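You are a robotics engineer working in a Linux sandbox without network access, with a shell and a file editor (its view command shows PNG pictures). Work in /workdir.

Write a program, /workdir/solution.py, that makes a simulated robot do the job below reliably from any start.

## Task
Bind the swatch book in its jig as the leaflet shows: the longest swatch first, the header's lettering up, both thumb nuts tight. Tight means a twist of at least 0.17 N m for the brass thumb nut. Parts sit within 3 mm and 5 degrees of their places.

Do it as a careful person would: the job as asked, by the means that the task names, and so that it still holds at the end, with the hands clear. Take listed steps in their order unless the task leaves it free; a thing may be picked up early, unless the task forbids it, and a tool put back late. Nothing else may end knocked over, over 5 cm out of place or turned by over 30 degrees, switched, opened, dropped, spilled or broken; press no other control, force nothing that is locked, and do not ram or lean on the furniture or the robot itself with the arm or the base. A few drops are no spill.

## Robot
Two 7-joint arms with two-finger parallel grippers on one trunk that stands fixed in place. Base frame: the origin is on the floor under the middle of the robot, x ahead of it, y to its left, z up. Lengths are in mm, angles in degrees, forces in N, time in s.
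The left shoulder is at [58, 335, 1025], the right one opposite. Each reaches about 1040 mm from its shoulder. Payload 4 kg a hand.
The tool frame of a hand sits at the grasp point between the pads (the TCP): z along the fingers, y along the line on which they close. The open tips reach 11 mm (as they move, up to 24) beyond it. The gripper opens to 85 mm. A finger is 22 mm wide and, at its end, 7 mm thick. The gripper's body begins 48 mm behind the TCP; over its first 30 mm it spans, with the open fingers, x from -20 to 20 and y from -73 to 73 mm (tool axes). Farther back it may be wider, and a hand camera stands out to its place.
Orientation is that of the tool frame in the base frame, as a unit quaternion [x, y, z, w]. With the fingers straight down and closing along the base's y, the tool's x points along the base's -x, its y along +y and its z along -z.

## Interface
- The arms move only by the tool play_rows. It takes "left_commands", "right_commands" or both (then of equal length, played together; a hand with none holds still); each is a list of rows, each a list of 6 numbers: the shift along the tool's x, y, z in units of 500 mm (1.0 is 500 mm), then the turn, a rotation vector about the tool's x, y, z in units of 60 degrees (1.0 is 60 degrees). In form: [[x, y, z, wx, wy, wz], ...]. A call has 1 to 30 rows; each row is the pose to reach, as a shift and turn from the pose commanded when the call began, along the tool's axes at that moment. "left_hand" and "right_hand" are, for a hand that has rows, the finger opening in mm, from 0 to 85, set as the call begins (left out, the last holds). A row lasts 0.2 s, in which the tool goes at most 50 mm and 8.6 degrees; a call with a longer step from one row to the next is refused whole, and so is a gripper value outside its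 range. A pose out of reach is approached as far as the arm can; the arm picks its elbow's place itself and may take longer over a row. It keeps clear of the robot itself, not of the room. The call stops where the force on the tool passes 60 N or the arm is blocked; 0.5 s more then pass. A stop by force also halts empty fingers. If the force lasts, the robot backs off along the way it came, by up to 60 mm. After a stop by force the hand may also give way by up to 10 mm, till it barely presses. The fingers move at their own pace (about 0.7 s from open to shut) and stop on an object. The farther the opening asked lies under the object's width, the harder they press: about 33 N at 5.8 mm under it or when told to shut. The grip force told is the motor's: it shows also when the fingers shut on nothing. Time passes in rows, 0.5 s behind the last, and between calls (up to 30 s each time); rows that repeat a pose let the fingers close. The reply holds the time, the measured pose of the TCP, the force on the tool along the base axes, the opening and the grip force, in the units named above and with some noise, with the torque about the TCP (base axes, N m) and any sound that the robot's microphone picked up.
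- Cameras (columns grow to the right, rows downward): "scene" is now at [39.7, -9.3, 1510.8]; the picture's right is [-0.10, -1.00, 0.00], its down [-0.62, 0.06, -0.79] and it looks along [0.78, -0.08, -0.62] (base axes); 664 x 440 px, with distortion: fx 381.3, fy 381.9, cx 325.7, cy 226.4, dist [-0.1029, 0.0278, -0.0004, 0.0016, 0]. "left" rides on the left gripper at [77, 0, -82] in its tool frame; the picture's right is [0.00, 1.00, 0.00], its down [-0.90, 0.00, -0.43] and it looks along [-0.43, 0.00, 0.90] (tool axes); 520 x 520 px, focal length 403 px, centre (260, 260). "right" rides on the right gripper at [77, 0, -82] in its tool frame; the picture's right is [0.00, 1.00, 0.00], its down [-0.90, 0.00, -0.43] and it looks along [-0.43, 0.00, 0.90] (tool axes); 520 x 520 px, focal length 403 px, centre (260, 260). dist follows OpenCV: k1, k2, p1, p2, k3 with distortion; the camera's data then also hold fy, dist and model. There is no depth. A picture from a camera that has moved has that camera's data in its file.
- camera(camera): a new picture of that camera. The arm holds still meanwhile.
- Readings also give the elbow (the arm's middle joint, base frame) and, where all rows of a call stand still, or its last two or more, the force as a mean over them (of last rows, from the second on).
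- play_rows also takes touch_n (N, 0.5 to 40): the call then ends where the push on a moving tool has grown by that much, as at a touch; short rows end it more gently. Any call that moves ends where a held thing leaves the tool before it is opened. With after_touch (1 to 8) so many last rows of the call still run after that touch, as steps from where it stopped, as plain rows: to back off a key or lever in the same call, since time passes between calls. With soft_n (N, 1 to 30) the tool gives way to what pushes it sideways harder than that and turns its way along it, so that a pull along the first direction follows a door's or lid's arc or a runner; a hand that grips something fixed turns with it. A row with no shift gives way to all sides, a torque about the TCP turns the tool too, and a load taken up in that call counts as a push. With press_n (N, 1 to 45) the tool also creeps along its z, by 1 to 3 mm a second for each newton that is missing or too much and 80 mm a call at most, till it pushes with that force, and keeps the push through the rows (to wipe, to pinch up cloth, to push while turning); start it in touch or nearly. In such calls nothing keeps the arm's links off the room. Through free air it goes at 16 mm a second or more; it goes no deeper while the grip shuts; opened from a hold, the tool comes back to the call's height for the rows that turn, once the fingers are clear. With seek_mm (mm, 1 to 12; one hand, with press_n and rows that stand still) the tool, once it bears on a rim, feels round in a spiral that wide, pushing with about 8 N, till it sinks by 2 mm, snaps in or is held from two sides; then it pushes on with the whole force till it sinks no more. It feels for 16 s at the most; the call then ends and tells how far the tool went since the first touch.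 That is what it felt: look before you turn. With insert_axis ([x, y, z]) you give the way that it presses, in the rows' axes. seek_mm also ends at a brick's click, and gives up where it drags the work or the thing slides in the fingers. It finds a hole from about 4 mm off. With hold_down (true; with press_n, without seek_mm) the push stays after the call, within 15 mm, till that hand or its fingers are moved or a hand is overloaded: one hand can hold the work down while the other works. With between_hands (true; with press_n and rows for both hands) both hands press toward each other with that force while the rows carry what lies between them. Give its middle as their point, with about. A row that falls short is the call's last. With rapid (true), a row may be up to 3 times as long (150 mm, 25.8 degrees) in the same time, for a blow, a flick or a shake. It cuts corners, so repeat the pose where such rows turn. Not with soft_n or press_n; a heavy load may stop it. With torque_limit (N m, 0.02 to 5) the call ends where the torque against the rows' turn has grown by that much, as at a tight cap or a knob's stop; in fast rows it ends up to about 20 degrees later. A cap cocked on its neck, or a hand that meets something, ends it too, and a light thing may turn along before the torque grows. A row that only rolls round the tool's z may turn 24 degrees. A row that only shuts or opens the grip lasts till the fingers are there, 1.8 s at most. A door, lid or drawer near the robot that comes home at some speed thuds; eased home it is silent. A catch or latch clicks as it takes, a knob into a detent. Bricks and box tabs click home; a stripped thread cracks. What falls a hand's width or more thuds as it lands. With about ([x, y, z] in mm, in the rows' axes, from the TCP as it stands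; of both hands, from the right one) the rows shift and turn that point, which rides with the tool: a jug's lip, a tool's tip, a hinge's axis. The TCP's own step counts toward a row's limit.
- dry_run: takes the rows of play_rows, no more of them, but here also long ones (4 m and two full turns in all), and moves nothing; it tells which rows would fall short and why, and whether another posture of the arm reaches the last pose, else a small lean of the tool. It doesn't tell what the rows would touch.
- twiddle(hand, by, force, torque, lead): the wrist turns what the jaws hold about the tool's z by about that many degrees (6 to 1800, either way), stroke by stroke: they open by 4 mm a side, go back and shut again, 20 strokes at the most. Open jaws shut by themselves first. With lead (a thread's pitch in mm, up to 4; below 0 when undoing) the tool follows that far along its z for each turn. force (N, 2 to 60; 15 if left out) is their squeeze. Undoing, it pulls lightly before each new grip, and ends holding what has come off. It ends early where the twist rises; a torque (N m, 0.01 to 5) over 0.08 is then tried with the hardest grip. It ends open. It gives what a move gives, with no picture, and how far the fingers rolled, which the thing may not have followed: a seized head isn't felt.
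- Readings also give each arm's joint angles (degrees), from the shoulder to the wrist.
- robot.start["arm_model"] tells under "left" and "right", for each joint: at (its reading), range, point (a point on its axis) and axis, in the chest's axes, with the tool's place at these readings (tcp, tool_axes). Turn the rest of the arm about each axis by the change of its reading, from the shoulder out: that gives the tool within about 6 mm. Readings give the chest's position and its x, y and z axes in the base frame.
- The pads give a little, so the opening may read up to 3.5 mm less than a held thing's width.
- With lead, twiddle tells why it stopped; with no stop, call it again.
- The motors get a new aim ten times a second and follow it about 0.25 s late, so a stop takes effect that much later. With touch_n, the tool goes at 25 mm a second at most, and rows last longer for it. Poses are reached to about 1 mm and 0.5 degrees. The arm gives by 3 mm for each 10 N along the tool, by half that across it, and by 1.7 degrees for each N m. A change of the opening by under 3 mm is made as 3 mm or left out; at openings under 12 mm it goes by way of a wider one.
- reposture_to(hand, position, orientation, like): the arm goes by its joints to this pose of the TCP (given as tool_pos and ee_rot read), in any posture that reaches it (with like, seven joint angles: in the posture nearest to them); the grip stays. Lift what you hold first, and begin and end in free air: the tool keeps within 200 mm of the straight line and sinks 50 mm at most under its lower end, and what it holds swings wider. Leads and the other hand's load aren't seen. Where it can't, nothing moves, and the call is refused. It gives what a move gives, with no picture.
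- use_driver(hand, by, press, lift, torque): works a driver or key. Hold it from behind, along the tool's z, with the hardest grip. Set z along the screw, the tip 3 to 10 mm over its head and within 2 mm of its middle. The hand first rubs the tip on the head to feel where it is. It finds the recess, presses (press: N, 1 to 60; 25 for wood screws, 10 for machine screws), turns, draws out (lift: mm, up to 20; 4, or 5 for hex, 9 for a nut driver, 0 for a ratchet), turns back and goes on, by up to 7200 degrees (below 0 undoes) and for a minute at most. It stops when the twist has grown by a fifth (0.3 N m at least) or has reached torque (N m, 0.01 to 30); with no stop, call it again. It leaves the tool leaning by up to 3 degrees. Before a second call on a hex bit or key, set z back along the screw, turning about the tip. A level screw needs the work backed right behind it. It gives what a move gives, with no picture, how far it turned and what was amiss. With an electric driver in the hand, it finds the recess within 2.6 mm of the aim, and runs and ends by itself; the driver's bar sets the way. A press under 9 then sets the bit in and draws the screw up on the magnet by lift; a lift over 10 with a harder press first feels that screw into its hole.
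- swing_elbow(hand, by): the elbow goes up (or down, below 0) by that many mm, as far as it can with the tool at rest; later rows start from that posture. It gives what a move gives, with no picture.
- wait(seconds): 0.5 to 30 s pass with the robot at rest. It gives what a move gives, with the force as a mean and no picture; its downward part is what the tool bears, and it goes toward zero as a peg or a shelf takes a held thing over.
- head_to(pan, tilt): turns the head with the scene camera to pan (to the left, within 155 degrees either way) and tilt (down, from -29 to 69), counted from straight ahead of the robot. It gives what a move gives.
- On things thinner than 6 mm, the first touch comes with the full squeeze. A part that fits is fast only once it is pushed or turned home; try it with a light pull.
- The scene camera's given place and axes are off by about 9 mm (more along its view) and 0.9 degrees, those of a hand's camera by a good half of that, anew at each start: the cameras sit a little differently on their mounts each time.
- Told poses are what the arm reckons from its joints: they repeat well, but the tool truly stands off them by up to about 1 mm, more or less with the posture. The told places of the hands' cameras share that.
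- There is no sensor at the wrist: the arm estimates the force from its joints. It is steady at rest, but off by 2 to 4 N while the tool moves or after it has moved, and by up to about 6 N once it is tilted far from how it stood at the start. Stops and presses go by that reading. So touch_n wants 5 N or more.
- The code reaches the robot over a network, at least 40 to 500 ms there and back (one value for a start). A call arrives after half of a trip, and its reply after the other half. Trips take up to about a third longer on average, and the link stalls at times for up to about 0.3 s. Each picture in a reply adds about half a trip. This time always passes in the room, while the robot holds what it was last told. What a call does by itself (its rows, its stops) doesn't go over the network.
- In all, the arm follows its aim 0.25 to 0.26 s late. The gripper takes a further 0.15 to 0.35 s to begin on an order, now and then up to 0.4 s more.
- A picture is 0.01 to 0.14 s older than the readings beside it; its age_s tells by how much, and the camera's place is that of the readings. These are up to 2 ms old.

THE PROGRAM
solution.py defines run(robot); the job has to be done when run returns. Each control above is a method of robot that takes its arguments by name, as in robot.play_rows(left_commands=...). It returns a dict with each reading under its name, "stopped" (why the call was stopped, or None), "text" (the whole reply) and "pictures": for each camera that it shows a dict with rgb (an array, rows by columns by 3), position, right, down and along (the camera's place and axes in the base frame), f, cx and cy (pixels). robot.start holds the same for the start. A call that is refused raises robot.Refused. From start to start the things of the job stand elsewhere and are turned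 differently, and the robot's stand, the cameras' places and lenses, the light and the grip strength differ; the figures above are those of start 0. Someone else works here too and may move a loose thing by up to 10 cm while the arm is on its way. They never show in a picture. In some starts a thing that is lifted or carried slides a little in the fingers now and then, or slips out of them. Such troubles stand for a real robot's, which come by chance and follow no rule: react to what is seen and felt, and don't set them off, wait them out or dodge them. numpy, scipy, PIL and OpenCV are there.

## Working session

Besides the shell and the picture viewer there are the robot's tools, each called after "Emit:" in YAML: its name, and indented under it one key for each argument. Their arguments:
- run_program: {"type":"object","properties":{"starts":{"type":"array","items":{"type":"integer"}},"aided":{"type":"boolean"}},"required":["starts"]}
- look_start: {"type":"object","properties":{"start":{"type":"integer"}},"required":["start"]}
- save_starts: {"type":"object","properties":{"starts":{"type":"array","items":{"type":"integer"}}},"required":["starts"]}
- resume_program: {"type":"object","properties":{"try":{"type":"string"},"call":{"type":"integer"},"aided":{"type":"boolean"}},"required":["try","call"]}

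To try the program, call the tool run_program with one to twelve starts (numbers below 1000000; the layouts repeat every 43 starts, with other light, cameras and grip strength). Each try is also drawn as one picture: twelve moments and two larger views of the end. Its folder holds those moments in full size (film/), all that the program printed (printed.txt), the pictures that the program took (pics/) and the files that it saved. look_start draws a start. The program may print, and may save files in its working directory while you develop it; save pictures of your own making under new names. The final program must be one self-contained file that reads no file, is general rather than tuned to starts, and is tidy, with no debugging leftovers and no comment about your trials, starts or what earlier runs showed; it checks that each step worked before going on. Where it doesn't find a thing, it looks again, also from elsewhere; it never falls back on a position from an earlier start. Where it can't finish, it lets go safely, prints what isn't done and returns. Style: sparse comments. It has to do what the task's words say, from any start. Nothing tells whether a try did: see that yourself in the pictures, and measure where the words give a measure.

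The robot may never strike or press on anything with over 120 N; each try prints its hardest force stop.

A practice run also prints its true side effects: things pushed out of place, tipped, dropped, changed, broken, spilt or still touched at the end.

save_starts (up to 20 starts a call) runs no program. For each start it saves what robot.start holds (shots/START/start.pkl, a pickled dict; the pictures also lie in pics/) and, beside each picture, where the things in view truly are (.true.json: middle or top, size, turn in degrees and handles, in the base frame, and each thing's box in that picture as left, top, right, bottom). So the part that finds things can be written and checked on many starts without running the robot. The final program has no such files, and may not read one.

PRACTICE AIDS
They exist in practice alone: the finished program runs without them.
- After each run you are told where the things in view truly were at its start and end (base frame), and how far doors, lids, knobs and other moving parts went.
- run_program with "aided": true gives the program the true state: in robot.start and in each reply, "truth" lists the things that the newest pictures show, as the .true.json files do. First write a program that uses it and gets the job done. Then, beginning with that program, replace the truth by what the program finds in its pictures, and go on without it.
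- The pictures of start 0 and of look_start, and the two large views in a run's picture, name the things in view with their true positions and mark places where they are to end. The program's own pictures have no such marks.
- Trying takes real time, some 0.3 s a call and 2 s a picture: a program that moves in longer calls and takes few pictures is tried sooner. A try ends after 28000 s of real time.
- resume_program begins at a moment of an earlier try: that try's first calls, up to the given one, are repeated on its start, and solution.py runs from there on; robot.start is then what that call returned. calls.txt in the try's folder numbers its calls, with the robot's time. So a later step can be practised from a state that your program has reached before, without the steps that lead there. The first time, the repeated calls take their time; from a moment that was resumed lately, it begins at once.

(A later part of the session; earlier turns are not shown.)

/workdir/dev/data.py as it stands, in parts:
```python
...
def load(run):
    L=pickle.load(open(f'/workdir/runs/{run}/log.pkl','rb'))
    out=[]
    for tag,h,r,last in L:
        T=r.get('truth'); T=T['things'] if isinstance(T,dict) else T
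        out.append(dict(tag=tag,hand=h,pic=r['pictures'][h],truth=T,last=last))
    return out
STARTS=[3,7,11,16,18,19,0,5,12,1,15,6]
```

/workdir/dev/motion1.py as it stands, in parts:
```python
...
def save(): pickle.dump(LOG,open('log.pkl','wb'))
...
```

View /workdir/pics/a.png

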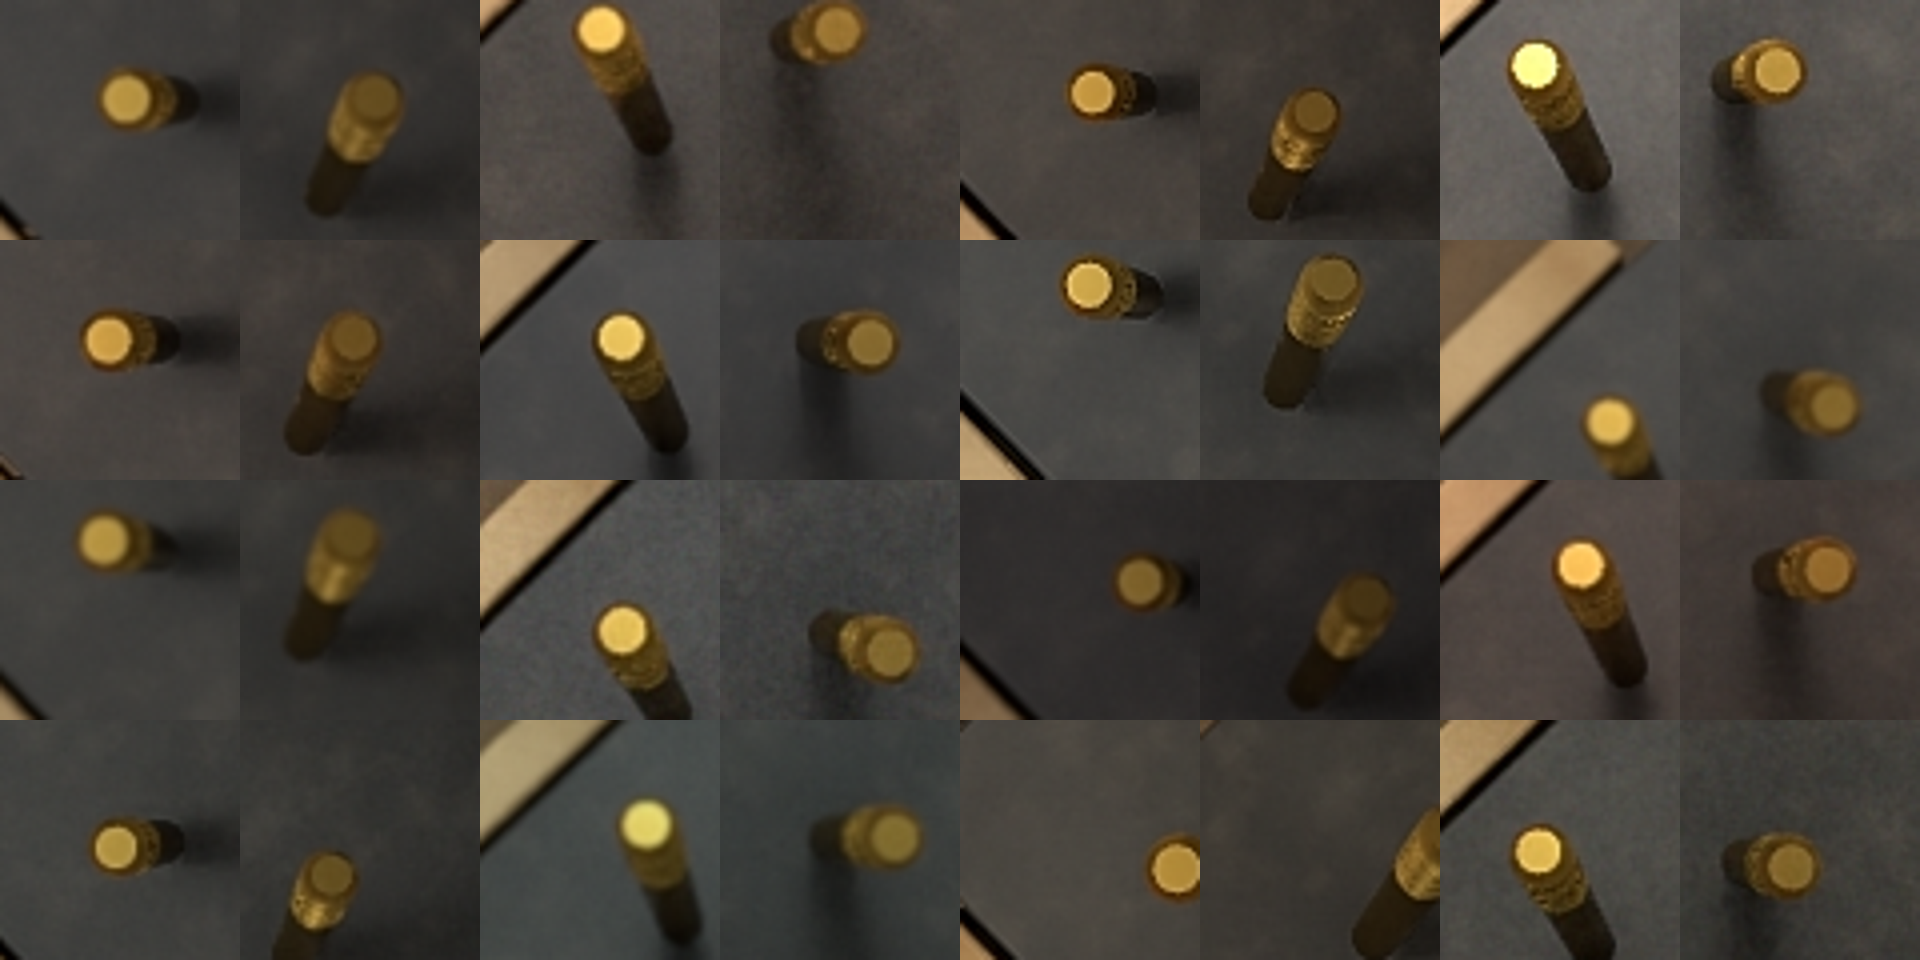

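View /workdir/pics/b.png

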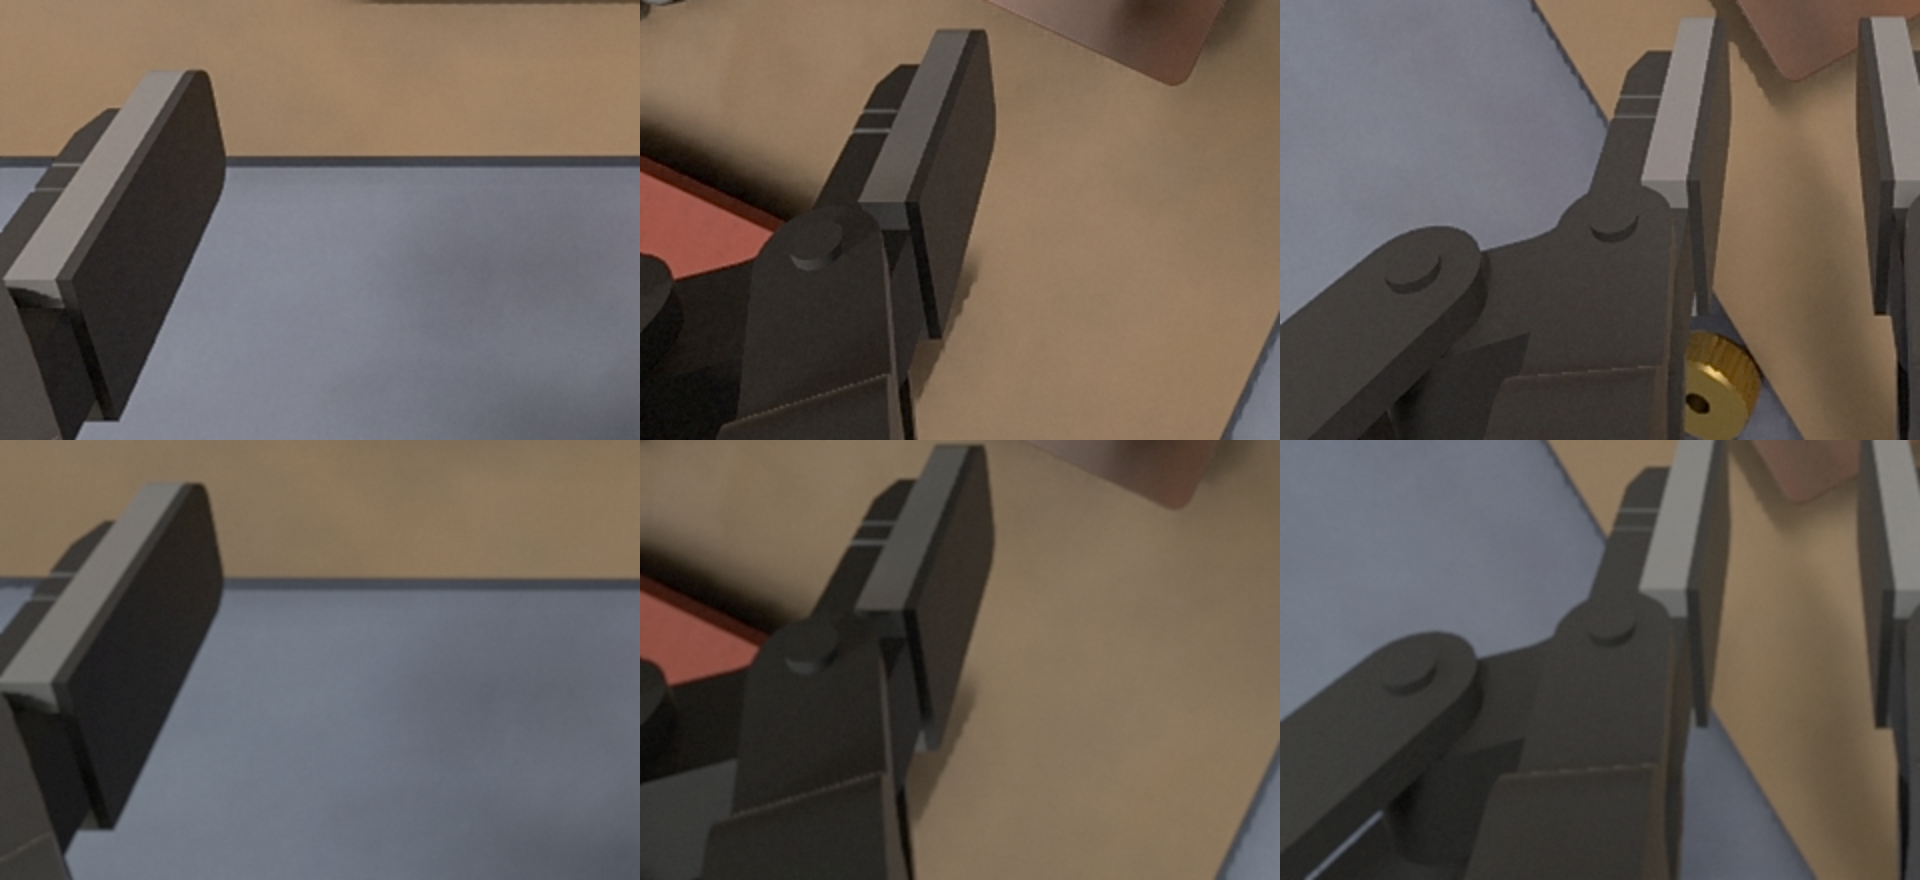

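```bash
cd /workdir; ls; ls dev runs; cat dev/motion1.py
```

```text
dev
pics
runs
shots
solution.py
start0
dev:
data.py
e1.py
e2.py
e3.py
e4.py
mont.py
motion0.py
motion1.py
reach.py

runs:
002_start4
003_start4
004_start4
005_start1
006_start8
007_start0
007_start1
007_start11
007_start12
007_start15
007_start16
007_start18
007_start19
007_start3
007_start5
007_start6
007_start7
import numpy as np, pickle
from scipy.spatial.transform import Rotation as Rot
def ori(head=0.0, pitch=0.0, roll=0.0):
    return Rot.from_euler('ZXY', [head, 180+roll, pitch], degrees=True).as_matrix()
def ext(w):
    return 11 + np.sqrt(57.5**2 - (37-(85-w)/2)**2) - 44
def angles(R,near):
    h,r,p=Rot.from_matrix(R@np.diag([1.,-1,-1])).as_euler('ZXY',degrees=True)
    return np.array([near+(h-near+180)%360-180,-p,r])
LOG=[]
class Arm:
    def __init__(s, robot, h):
        s.r=robot; s.h=h; s.last=robot.start
        p,R=s.pose(); q=s.last[h+'_joint angles']
        sh=np.array([60,330 if h=='left' else -330]); az=np.degrees(np.arctan2(p[1]-sh[1],p[0]-sh[0]))
        g=az+(-q[6] if h=='left' else q[6])
        s.p=p; s.a=np.array([180. if g>0 else -180.,0,0])
    def pose(s):
        return np.array(s.last[s.h+'_tool_pos'], float), Rot.from_quat(s.last[s.h+'_ee_rot']).as_matrix()
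    def play(s, poses, width=None, free=True, **kw):
        for i in range(0,len(poses),30):
            R0=ori(*s.a); part=poses[i:i+30]
            rows=[list(R0.T@(p-s.p)/500)+list(Rot.from_matrix(R0.T@ori(*a)).as_rotvec(degrees=True)/60) for p,a in part]
            k={s.h+'_commands':rows}
            if width is not None: k[s.h+'_hand']=width
            s.last=s.r.play_rows(**k,**kw)
            ex=[l[:250] for l in s.last['text'].split('\n') if not l.startswith(('left_','right_','chest','head','time')) and 'allow a turn' not in l]
            if ex: print('   >',ex)
            if s.last['stopped']:
                p,R=s.pose(); s.p=p; s.a=angles(R,(s.a[0]+part[-1][1][0])/2); break
            s.p,s.a=part[-1]
            if free:
                p,R=s.pose(); s.p=(s.p+p)/2; s.a=(s.a+angles(R,s.a[0]))/2
        return s.last
    def line(s,p,a,step=45.,turn=8.):
        p=np.array(p,float); a=np.array(list(a)+[0]*(3-len(a)),float)
        n=max(1,int(np.ceil(max(np.linalg.norm(p-s.p)/step,np.linalg.norm(a-s.a)/turn))))
        return [(s.p+(p-s.p)*k/n,s.a+(a-s.a)*k/n) for k in range(1,n+1)]
    def go(s,p,a=None,width=None,step=45.,turn=8.,hold=0,**kw):
        L=s.line(p,s.a if a is None else a,step,turn)
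        return s.play(L+[L[-1]]*hold,width,**kw)
    def grip(s,w,n=1): return s.play([(s.p,s.a)]*n,w)
    def show(s,tag=''):
        L=s.last; h=s.h; p,R=s.pose()
        print(tag,'t',L['time'],'p',L[h+'_tool_pos'],'e',(p-s.p).round(1),Rot.from_matrix(R@ori(*s.a).T).as_rotvec(degrees=True).round(2),'F',L[h+'_contact_force'],'M',L[h+'_moment'],'w',L[h+'_width'],'g',L[h+'_finger_force'],'q',np.round(L[h+'_joint angles']).astype(int).tolist())
    def pic(s,tag=''):
        r=s.r.camera(camera=s.h); LOG.append((tag,s.h,r,{k:v for k,v in s.last.items() if k!='pictures'})); s.shot=r; return r
def things(r, name):
    T = r['truth']; T = T['things'] if isinstance(T, dict) else T
    return [t for t in T if t['name'].startswith(name)]
def brief(r, *names):
    return [(t['centre'], t['yaw'], t['tilt']) for n in names for t in things(r, n)]
def save(): pickle.dump(LOG,open('log.pkl','wb'))
def corner(w,a,ahead=0.):
    R=ori(*a); c=R@np.array([-11*np.sign(a[1]),0,ext(w)]); d=np.array([np.cos(np.radians(a[0])),np.sin(np.radians(a[0])),0])
    return c+ahead*d
```

```bash
cd /workdir; cat dev/e4.py; cat dev/data.py; cat dev/mont.py; cat dev/reach.py
```

```text
def look(A,target,a,dist,width=None,row=260):
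    R=ori(*a); al=R@np.array([-0.4305,0,0.9026]); dn=R@np.array([-0.9026,0,-0.4305])
    d=al+dn*(row-260)/403.; d/=np.linalg.norm(d)
    p=np.array(target)-d*dist-R@np.array([77.,0,-82])
    A.go(p,a,width=width,hold=1); A.show()
def run(robot):
    Lh,Rh=Arm(robot,'left'),Arm(robot,'right')
    T=robot.start
    J = np.array(things(T,'walnut')[0]['centre']) + [80,-50,0]; J[2] = 0
    nuts=[np.array(t['centre']) for t in things(T,'brass')]
    PL,PR=[400,480,1000],[400,-560,1000]
    Lh.go(PL,[0,15]); Rh.go(PR,[0,15]); Lh.show(); Rh.show()
    r=robot.camera(camera='scene'); LOG.append(('scene','scene',r,None))
    for A,sg,P in ((Lh,1,PL),(Rh,-1,PR)):
        for y in (290,95):
            look(A,J+[-20,sg*y,752],[0,25],300); A.pic('survey')
        c=J+[-80,50,769] if sg>0 else J+[30,-185,766]
        look(A,c,[0,25],165,row=220); A.pic('cal')
        look(A,c,[-65,25],165,width=50,row=220); A.pic('cal')
        look(A,c,[60,20],165,width=20,row=220); A.pic('cal')
        look(A,c,[0,0],175,width=85,row=220); A.pic('cal')
        A.go(A.p+[0,0,50])
        look(A,J+[30,77,804],[-sg*45,30],150,row=240); A.pic('posts')
        for n in nuts:
            if (n[1]>-100)==(sg>0):
                az=np.degrees(np.arctan2(n[1]-sg*330,n[0]-60))
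                A.go(A.p+[0,0,30])
                look(A,n,[az,20],165); A.pic('nut')
                look(A,n,[az-60,0],170); A.pic('nut')
                look(A,n,[az+60,0],170); A.pic('nut')
                A.go(A.p+[0,0,30])
        A.go(P,[0,15])
    save()
import pickle, glob, numpy as np, json
def load(run):
    L=pickle.load(open(f'/workdir/runs/{run}/log.pkl','rb'))
    out=[]
    for tag,h,r,last in L:
        T=r.get('truth'); T=T['things'] if isinstance(T,dict) else T
        out.append(dict(tag=tag,hand=h,pic=r['pictures'][h],truth=T,last=last))
    return out
STARTS=[3,7,11,16,18,19,0,5,12,1,15,6]
import sys
from PIL import Image
def mont(files, out, cols=3, scale=1.0):
    ims=[Image.open(f).convert('RGB') for f in files]
    w=max(i.width for i in ims); h=max(i.height for i in ims)
    w=int(w*scale); h=int(h*scale)
    W=Image.new('RGB',(w*cols,h*((len(ims)+cols-1)//cols)))
    for j,i in enumerate(ims): W.paste(i.resize((int(i.width*scale),int(i.height*scale)),Image.LANCZOS),(w*(j%cols),h*(j//cols)))
    W.save(out)
if __name__=='__main__':
    mont(sys.argv[4:],sys.argv[1],int(sys.argv[2]),float(sys.argv[3]))
import numpy as np
S={'L':np.array([60,330,1025.]),'R':np.array([60,-330,1025.])}
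def wrist(tip, axis, th, roll):
    # axis: unit vector tail->holes ; th>0: wrist toward tail ; roll: wrist toward left of axis
    n=np.array([-axis[1],axis[0],0]); t,r=np.radians([th,roll])
    return tip+330*(-np.sin(t)*axis+np.cos(t)*(np.sin(r)*n+np.cos(r)*np.array([0,0,1.])))
for xb in (650,700,750):
  for yb in (-180,-130,-80,-30,20,70):
    out=[]
    for name,L,dy in (('blue',225,275),('cream',190,-185),('red',155,185),('yel',120,-275)):
        res=[]
        for arm in 'LR':
            for roll in (0,3):
                us=[]
                for u in range(-150,460,5):
                    s=np.clip(u-100,30,L-20); 
                    if abs(u-s)>330*.77: continue
                    th=np.degrees(np.arcsin((u-s)/330))
                    a=np.array([1.,0,0]); w1=wrist(np.array([xb+L/2-s,yb+dy,775.]),a,th,0)
                    a=np.array([0,1.,0]); w2=wrist(np.array([xb+30,yb+123-s,810.]),a,th,roll)
                    if max(np.linalg.norm(w1-S[arm]),np.linalg.norm(w2-S[arm]))<728: us.append(u)
                if us: res.append(f'{arm}{roll}:{min(us)}..{max(us)}'); break
        out.append(f'{name} '+' '.join(res).ljust(26))
    print(xb,str(yb).ljust(5),'|'.join(out))
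```

View /workdir/start0/pics/000_scene.png

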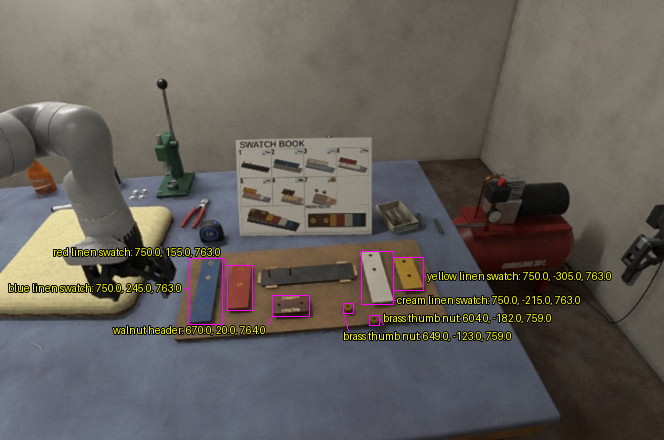

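```bash
cd /workdir; ls runs/007_start3/pics | head -50; python - <<'E'
import sys; sys.path.insert(0,'dev')
from data import *
from PIL import Image
D=load('007_start3')
for i,d in enumerate(D): print(i,d['tag'],d['hand'],{k:(np.round(v,3).tolist() if k!='rgb' else v.shape) for k,v in d['pic'].items() if k in('position','along','rgb','f','age_s')})
print(D[1]['truth'])
print(D[0]['pic'].keys(), D[1]['pic'].keys())
ims=[d['pic']['rgb'] for d in D[1:]]
W=Image.new('RGB',(390*5,390*4))
for j,i in enumerate(ims[:20]): W.paste(Image.fromarray(i).resize((390,390)),(390*(j%5),390*(j//5)))
W.save('/tmp/m.png')
E
```

```text
000_left.json
000_left.png
000_right.json
000_right.png
000_scene.json
000_scene.png
005_scene.json
005_scene.png
007_left.json
007_left.png
009_left.json
009_left.png
012_left.json
012_left.png
015_left.json
015_left.png
017_left.json
017_left.png
020_left.json
020_left.png
023_left.json
023_left.png
027_left.json
027_left.png
029_left.json
029_left.png
032_left.json
032_left.png
036_left.json
036_left.png
039_left.json
039_left.png
041_left.json
041_left.png
047_right.json
047_right.png
049_right.json
049_right.png
051_right.json
051_right.png
054_right.json
054_right.png
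056_right.json
056_right.png
059_right.json
059_right.png
062_right.json
062_right.png
0 scene scene {'position': [26.7, -3.4, 1488.9], 'along': [0.612, -0.026, -0.79], 'f': 291.5, 'age_s': 0.037, 'rgb': (440, 664, 3)}
1 survey left {'position': [633.1, 309.5, 1051.9], 'along': [-0.009, 0.002, -1.0], 'f': 403.3, 'age_s': 0.043, 'rgb': (520, 520, 3)}
2 survey left {'position': [633.1, 114.7, 1050.7], 'along': [-0.009, 0.003, -1.0], 'f': 403.3, 'age_s': 0.051, 'rgb': (520, 520, 3)}
3 cal left {'position': [556.6, 68.9, 932.8], 'along': [-0.009, 0.002, -1.0], 'f': 403.3, 'age_s': 0.053, 'rgb': (520, 520, 3)}
4 cal left {'position': [564.5, 82.5, 933.0], 'along': [-0.004, 0.008, -1.0], 'f': 403.3, 'age_s': 0.054, 'rgb': (520, 520, 3)}
5 cal left {'position': [570.4, 68.2, 934.1], 'along': [-0.046, -0.079, -0.996], 'f': 403.3, 'age_s': 0.023, 'rgb': (520, 520, 3)}
6 cal left {'position': [630.5, 70.6, 933.8], 'along': [-0.43, -0.004, -0.903], 'f': 403.3, 'age_s': 0.033, 'rgb': (520, 520, 3)}
7 posts left {'position': [667.1, 110.4, 952.2], 'along': [0.056, -0.056, -0.997], 'f': 403.3, 'age_s': 0.037, 'rgb': (520, 520, 3)}
8 nut left {'position': [502.1, -37.4, 912.8], 'along': [-0.078, 0.061, -0.995], 'f': 403.3, 'age_s': 0.038, 'rgb': (520, 520, 3)}
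9 nut left {'position': [476.8, -100.6, 901.7], 'along': [0.077, 0.429, -0.9], 'f': 403.3, 'age_s': 0.044, 'rgb': (520, 520, 3)}
10 nut left {'position': [558.3, -1.9, 902.3], 'along': [-0.405, -0.154, -0.901], 'f': 403.3, 'age_s': 0.05, 'rgb': (520, 520, 3)}
11 nut left {'position': [631.5, -65.7, 923.3], 'along': [-0.082, 0.057, -0.995], 'f': 403.3, 'age_s': 0.024, 'rgb': (520, 520, 3)}
12 nut left {'position': [611.7, -128.7, 912.0], 'along': [0.032, 0.429, -0.903], 'f': 403.3, 'age_s': 0.043, 'rgb': (520, 520, 3)}
13 nut left {'position': [683.0, -24.9, 913.1], 'along': [-0.385, -0.184, -0.905], 'f': 403.3, 'age_s': 0.032, 'rgb': (520, 520, 3)}
14 survey right {'position': [637.3, -268.9, 1050.6], 'along': [-0.015, -0.004, -1.0], 'f': 403.3, 'age_s': 0.042, 'rgb': (520, 520, 3)}
15 survey right {'position': [636.3, -75.2, 1050.9], 'along': [-0.007, -0.0, -1.0], 'f': 403.3, 'age_s': 0.05, 'rgb': (520, 520, 3)}
16 cal right {'position': [668.5, -164.8, 930.0], 'along': [-0.007, 0.001, -1.0], 'f': 403.3, 'age_s': 0.025, 'rgb': (520, 520, 3)}
17 cal right {'position': [675.7, -154.8, 929.8], 'along': [-0.007, 0.011, -1.0], 'f': 403.3, 'age_s': 0.018, 'rgb': (520, 520, 3)}
18 cal right {'position': [681.5, -163.8, 930.6], 'along': [-0.043, -0.079, -0.996], 'f': 403.3, 'age_s': 0.041, 'rgb': (520, 520, 3)}
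19 cal right {'position': [742.8, -163.6, 928.3], 'along': [-0.433, -0.002, -0.901], 'f': 403.3, 'age_s': 0.044, 'rgb': (520, 520, 3)}
20 posts right {'position': [669.4, 86.4, 953.0], 'along': [0.06, 0.054, -0.997], 'f': 403.3, 'age_s': 0.036, 'rgb': (520, 520, 3)}
[{'name': 'blue linen swatch', 'centre': [650.0, 295.0, 763.0], 'size': [225.0, 54.0, 6.0], 'yaw': 180.0, 'tilt': 0, 'foot_top_z': [760.0, 766.0]}, {'name': 'cream linen swatch', 'centre': [650.0, -165.0, 763.0], 'size': [190.0, 54.0, 6.0], 'yaw': 180.0, 'tilt': 0, 'foot_top_z': [760.0, 766.0]}, {'name': 'red linen swatch', 'centre': [650.0, 205.0, 763.0], 'size': [155.0, 54.0, 6.0], 'yaw': 180.0, 'tilt': 0, 'foot_top_z': [760.0, 766.0]}, {'name': 'yellow linen swatch', 'centre': [650.0, -255.0, 763.0], 'size': [120.0, 54.0, 6.0], 'yaw': 180.0, 'tilt': 0, 'foot_top_z': [760.0, 766.0]}, {'name': 'walnut header', 'centre': [570.0, 70.0, 764.0], 'size': [91.0, 54.0, 9.0], 'yaw': -90.0, 'tilt': 0, 'foot_top_z': [760.0, 769.0]}, {'name': 'brass thumb nut', 'centre': [489.0, -27.0, 749.0], 'size': [25.0, 25.0, 14.0], 'yaw': 168.0, 'tilt': 29, 'foot_top_z': [736.0, 763.0]}, {'name': 'brass thumb nut', 'centre': [617.0, -56.0, 759.0], 'size': [25.0, 25.0, 14.0], 'yaw': 91.0, 'tilt': 0, 'foot_top_z': [752.0, 766.0]}, {'name': 'swatch book back', 'centre': [680.0, 20.0, 778.0], 'size': [256.0, 62.0, 52.0], 'yaw': -90.0, 'tilt': 0, 'foot_top_z': [752.0, 804.0]}, {'name': 'binding jig', 'centre': [650.0, 20.0, 750.0], 'size': [680.0, 300.0, 20.0], 'yaw': -90.0, 'tilt': 0, 'foot_top_z': [740.0, 760.0]}, {'name': 'tape measure', 'centre': [938.0, 277.0, 773.0], 'size': [72.0, 32.0, 67.0], 'yaw': -113.0, 'tilt': 1, 'foot_top_z': [740.0, 807.0]}, {'name': 'pliers', 'centre': [987.0, 409.0, 748.0], 'size': [173.0, 40.0, 16.0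], 'yaw': 4.0, 'tilt': 1, 'foot_top_z': [738.0, 757.0], 'handles': [[946.0, 414.0, 747.0]]}]
dict_keys(['position', 'right', 'down', 'along', 'f', 'cx', 'cy', 'fy', 'dist', 'model', 'age_s', 'rgb']) dict_keys(['position', 'right', 'down', 'along', 'f', 'cx', 'cy', 'age_s', 'rgb'])
```

View /tmp/m.png

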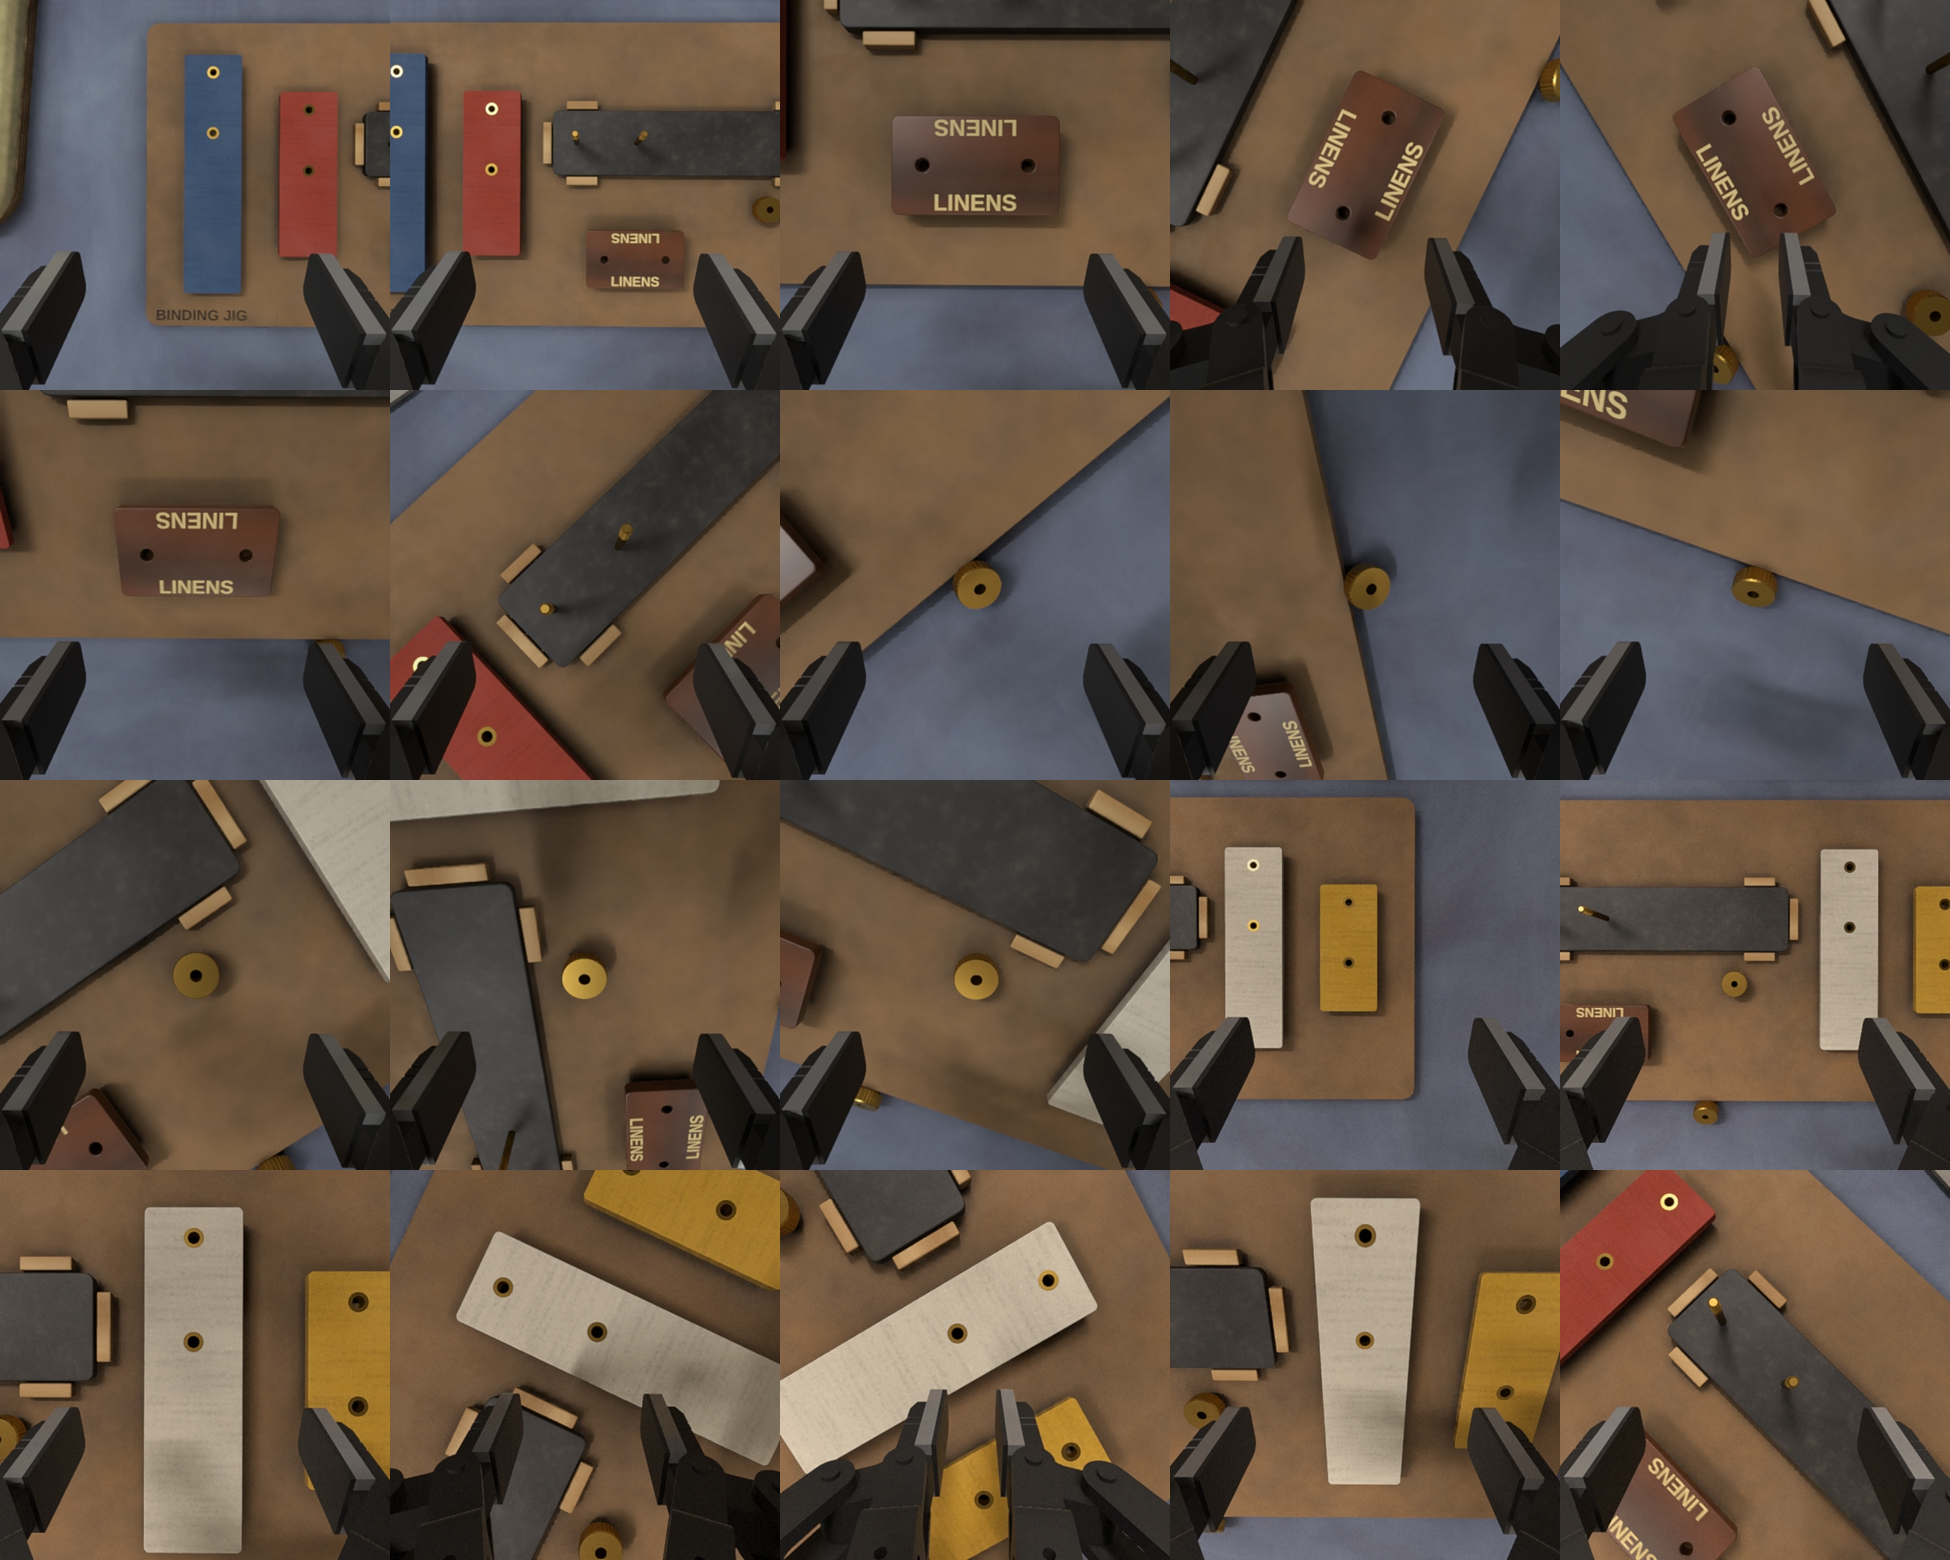

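```bash
cd /workdir; python - <<'E'
import sys,json,glob; sys.path.insert(0,'dev')
import numpy as np
for s in range(20):
    f=glob.glob(f'shots/{s}/pics/*scene.true.json')[0]
    T=json.load(open(f)); T=T['things'] if isinstance(T,dict) else T
    J=[t for t in T if t['name']=='binding jig']
    J=np.array(J[0]['centre']) if J else None
    print(s,J,[((np.array(t['centre'])-J*[1,1,0]).tolist(),t['tilt']) for t in T if t['name'].startswith('brass')])
from data import *
for s in STARTS:
    D=load(f'007_start{s}')
    seen={}
    for d in D:
        for t in d['truth']:
            seen.setdefault(t['name'],set()).add(tuple(t['centre']))
    print(s,{k:v for k,v in seen.items() if len(v)>(2 if k.startswith('brass') else 1)})
E
```

```text
Traceback (most recent call last):
  File "<stdin>", line 8, in <module>
TypeError: can't multiply sequence by non-int of type 'NoneType'
```

```bash
cd /workdir; cat dev/e2.py | head -70; tail -5 runs/005_start1/printed.txt | cut -c1-400
```

```text
def run(robot):
    b = Bot(robot)
    J = np.array(things(robot.start,'walnut')[0]['centre']) + [80,-50,0]; J[2] = 0
    n = max([np.array(t['centre']) for t in things(robot.start,'brass')], key=lambda n: n[1])
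    b.go('right', J+[-200,-400,1000], ori(180))
    h='left'
    b.go(h, [500,200,950], ori(270)); b.go(h, [500,200,900], ori(-60))
    # finger length by touch on the board
    for w, th in ((0,0),(25,0),(54,0),(85,0),(54,30),(54,45)):
        R = ori(0, th); q = J+[-95,130,0]
        low = ext(w)*np.cos(np.radians(th)) + 11*np.sin(np.radians(th))
        b.go(h, q+[0,0,752+low+25], R, width=w, hold=3)
        b.go(h, q+[0,0,752+low+4], R, hold=2); b.show(h,'before')
        r = b.go(h, q+[0,0,752+low-4], R, step=1.0, touch_n=5); b.show(h,'touch')
        b.last = robot.wait(seconds=0.6); b.show(h,'wait'); print('expected z', 752+low, w, th)
        b.go(h, q+[0,0,752+low+25], R)
    R = ori(-60)
    b.go(h, n+[0,0,70], R, width=40, hold=3)
    settle(b, h, np.array([n[0],n[1],756+24.]), R)
    b.pic(h)
    b.go(h, *b.pose(h), width=0, hold=5); b.show(h,'grip')
    b.pic(h)
    b.go(h, n+[0,0,90], R)
    P = J+[30,106,0]
    settle(b, h, P+[0,0,804+28+5.], R); b.pic(h); print(brief(b.log[-1][2],'brass'))
    b.go(h, P+[0,0,804+28-10], R, step=1.0, touch_n=5); b.show(h,'touch'); b.pic(h); print(brief(b.log[-1][2],'brass'))
    b.last = r = robot.play_rows(left_commands=[[0]*6]*3, press_n=8, seek_mm=4); print(extra(r)); b.show(h,'seek'); b.pic(h); print(brief(b.log[-1][2],'brass'))
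    for i in range(6):
        b.last = r = robot.twiddle(hand=h, by=720, lead=1.0, torque=0.25); print(extra(r)); b.show(h,'tw'); b.pic(h); print(brief(b.log[-1][2],'brass'))
    b.go(h, P+[0,0,900], R, width=50)
    b.pic(h)
    b.save()
tw t 283.8 p [678.8, 25.4, 823.0] F [0.6, -0.2, -1.2] M [0.1, -0.18, 0.26] w 37.7 g 0.0 q [23.6, 64.7, -11.1, 39.5, 12.0, 75.3, 61.5]
[([680.0, 24.0, 800.0], -31.0, 0), ([744.0, -333.0, 759.0], -142.0, 0)]
[]
tw t 296.8 p [679.1, 25.8, 822.9] F [-0.8, -0.1, -0.1] M [0.17, -0.41, 0.0] w 36.9 g 0.1 q [22.9, 65.3, -14.2, 38.8, 15.3, 76.2, 80.0]
[([680.0, 24.0, 800.0], -31.0, 0), ([744.0, -333.0, 759.0], -142.0, 0)]
```

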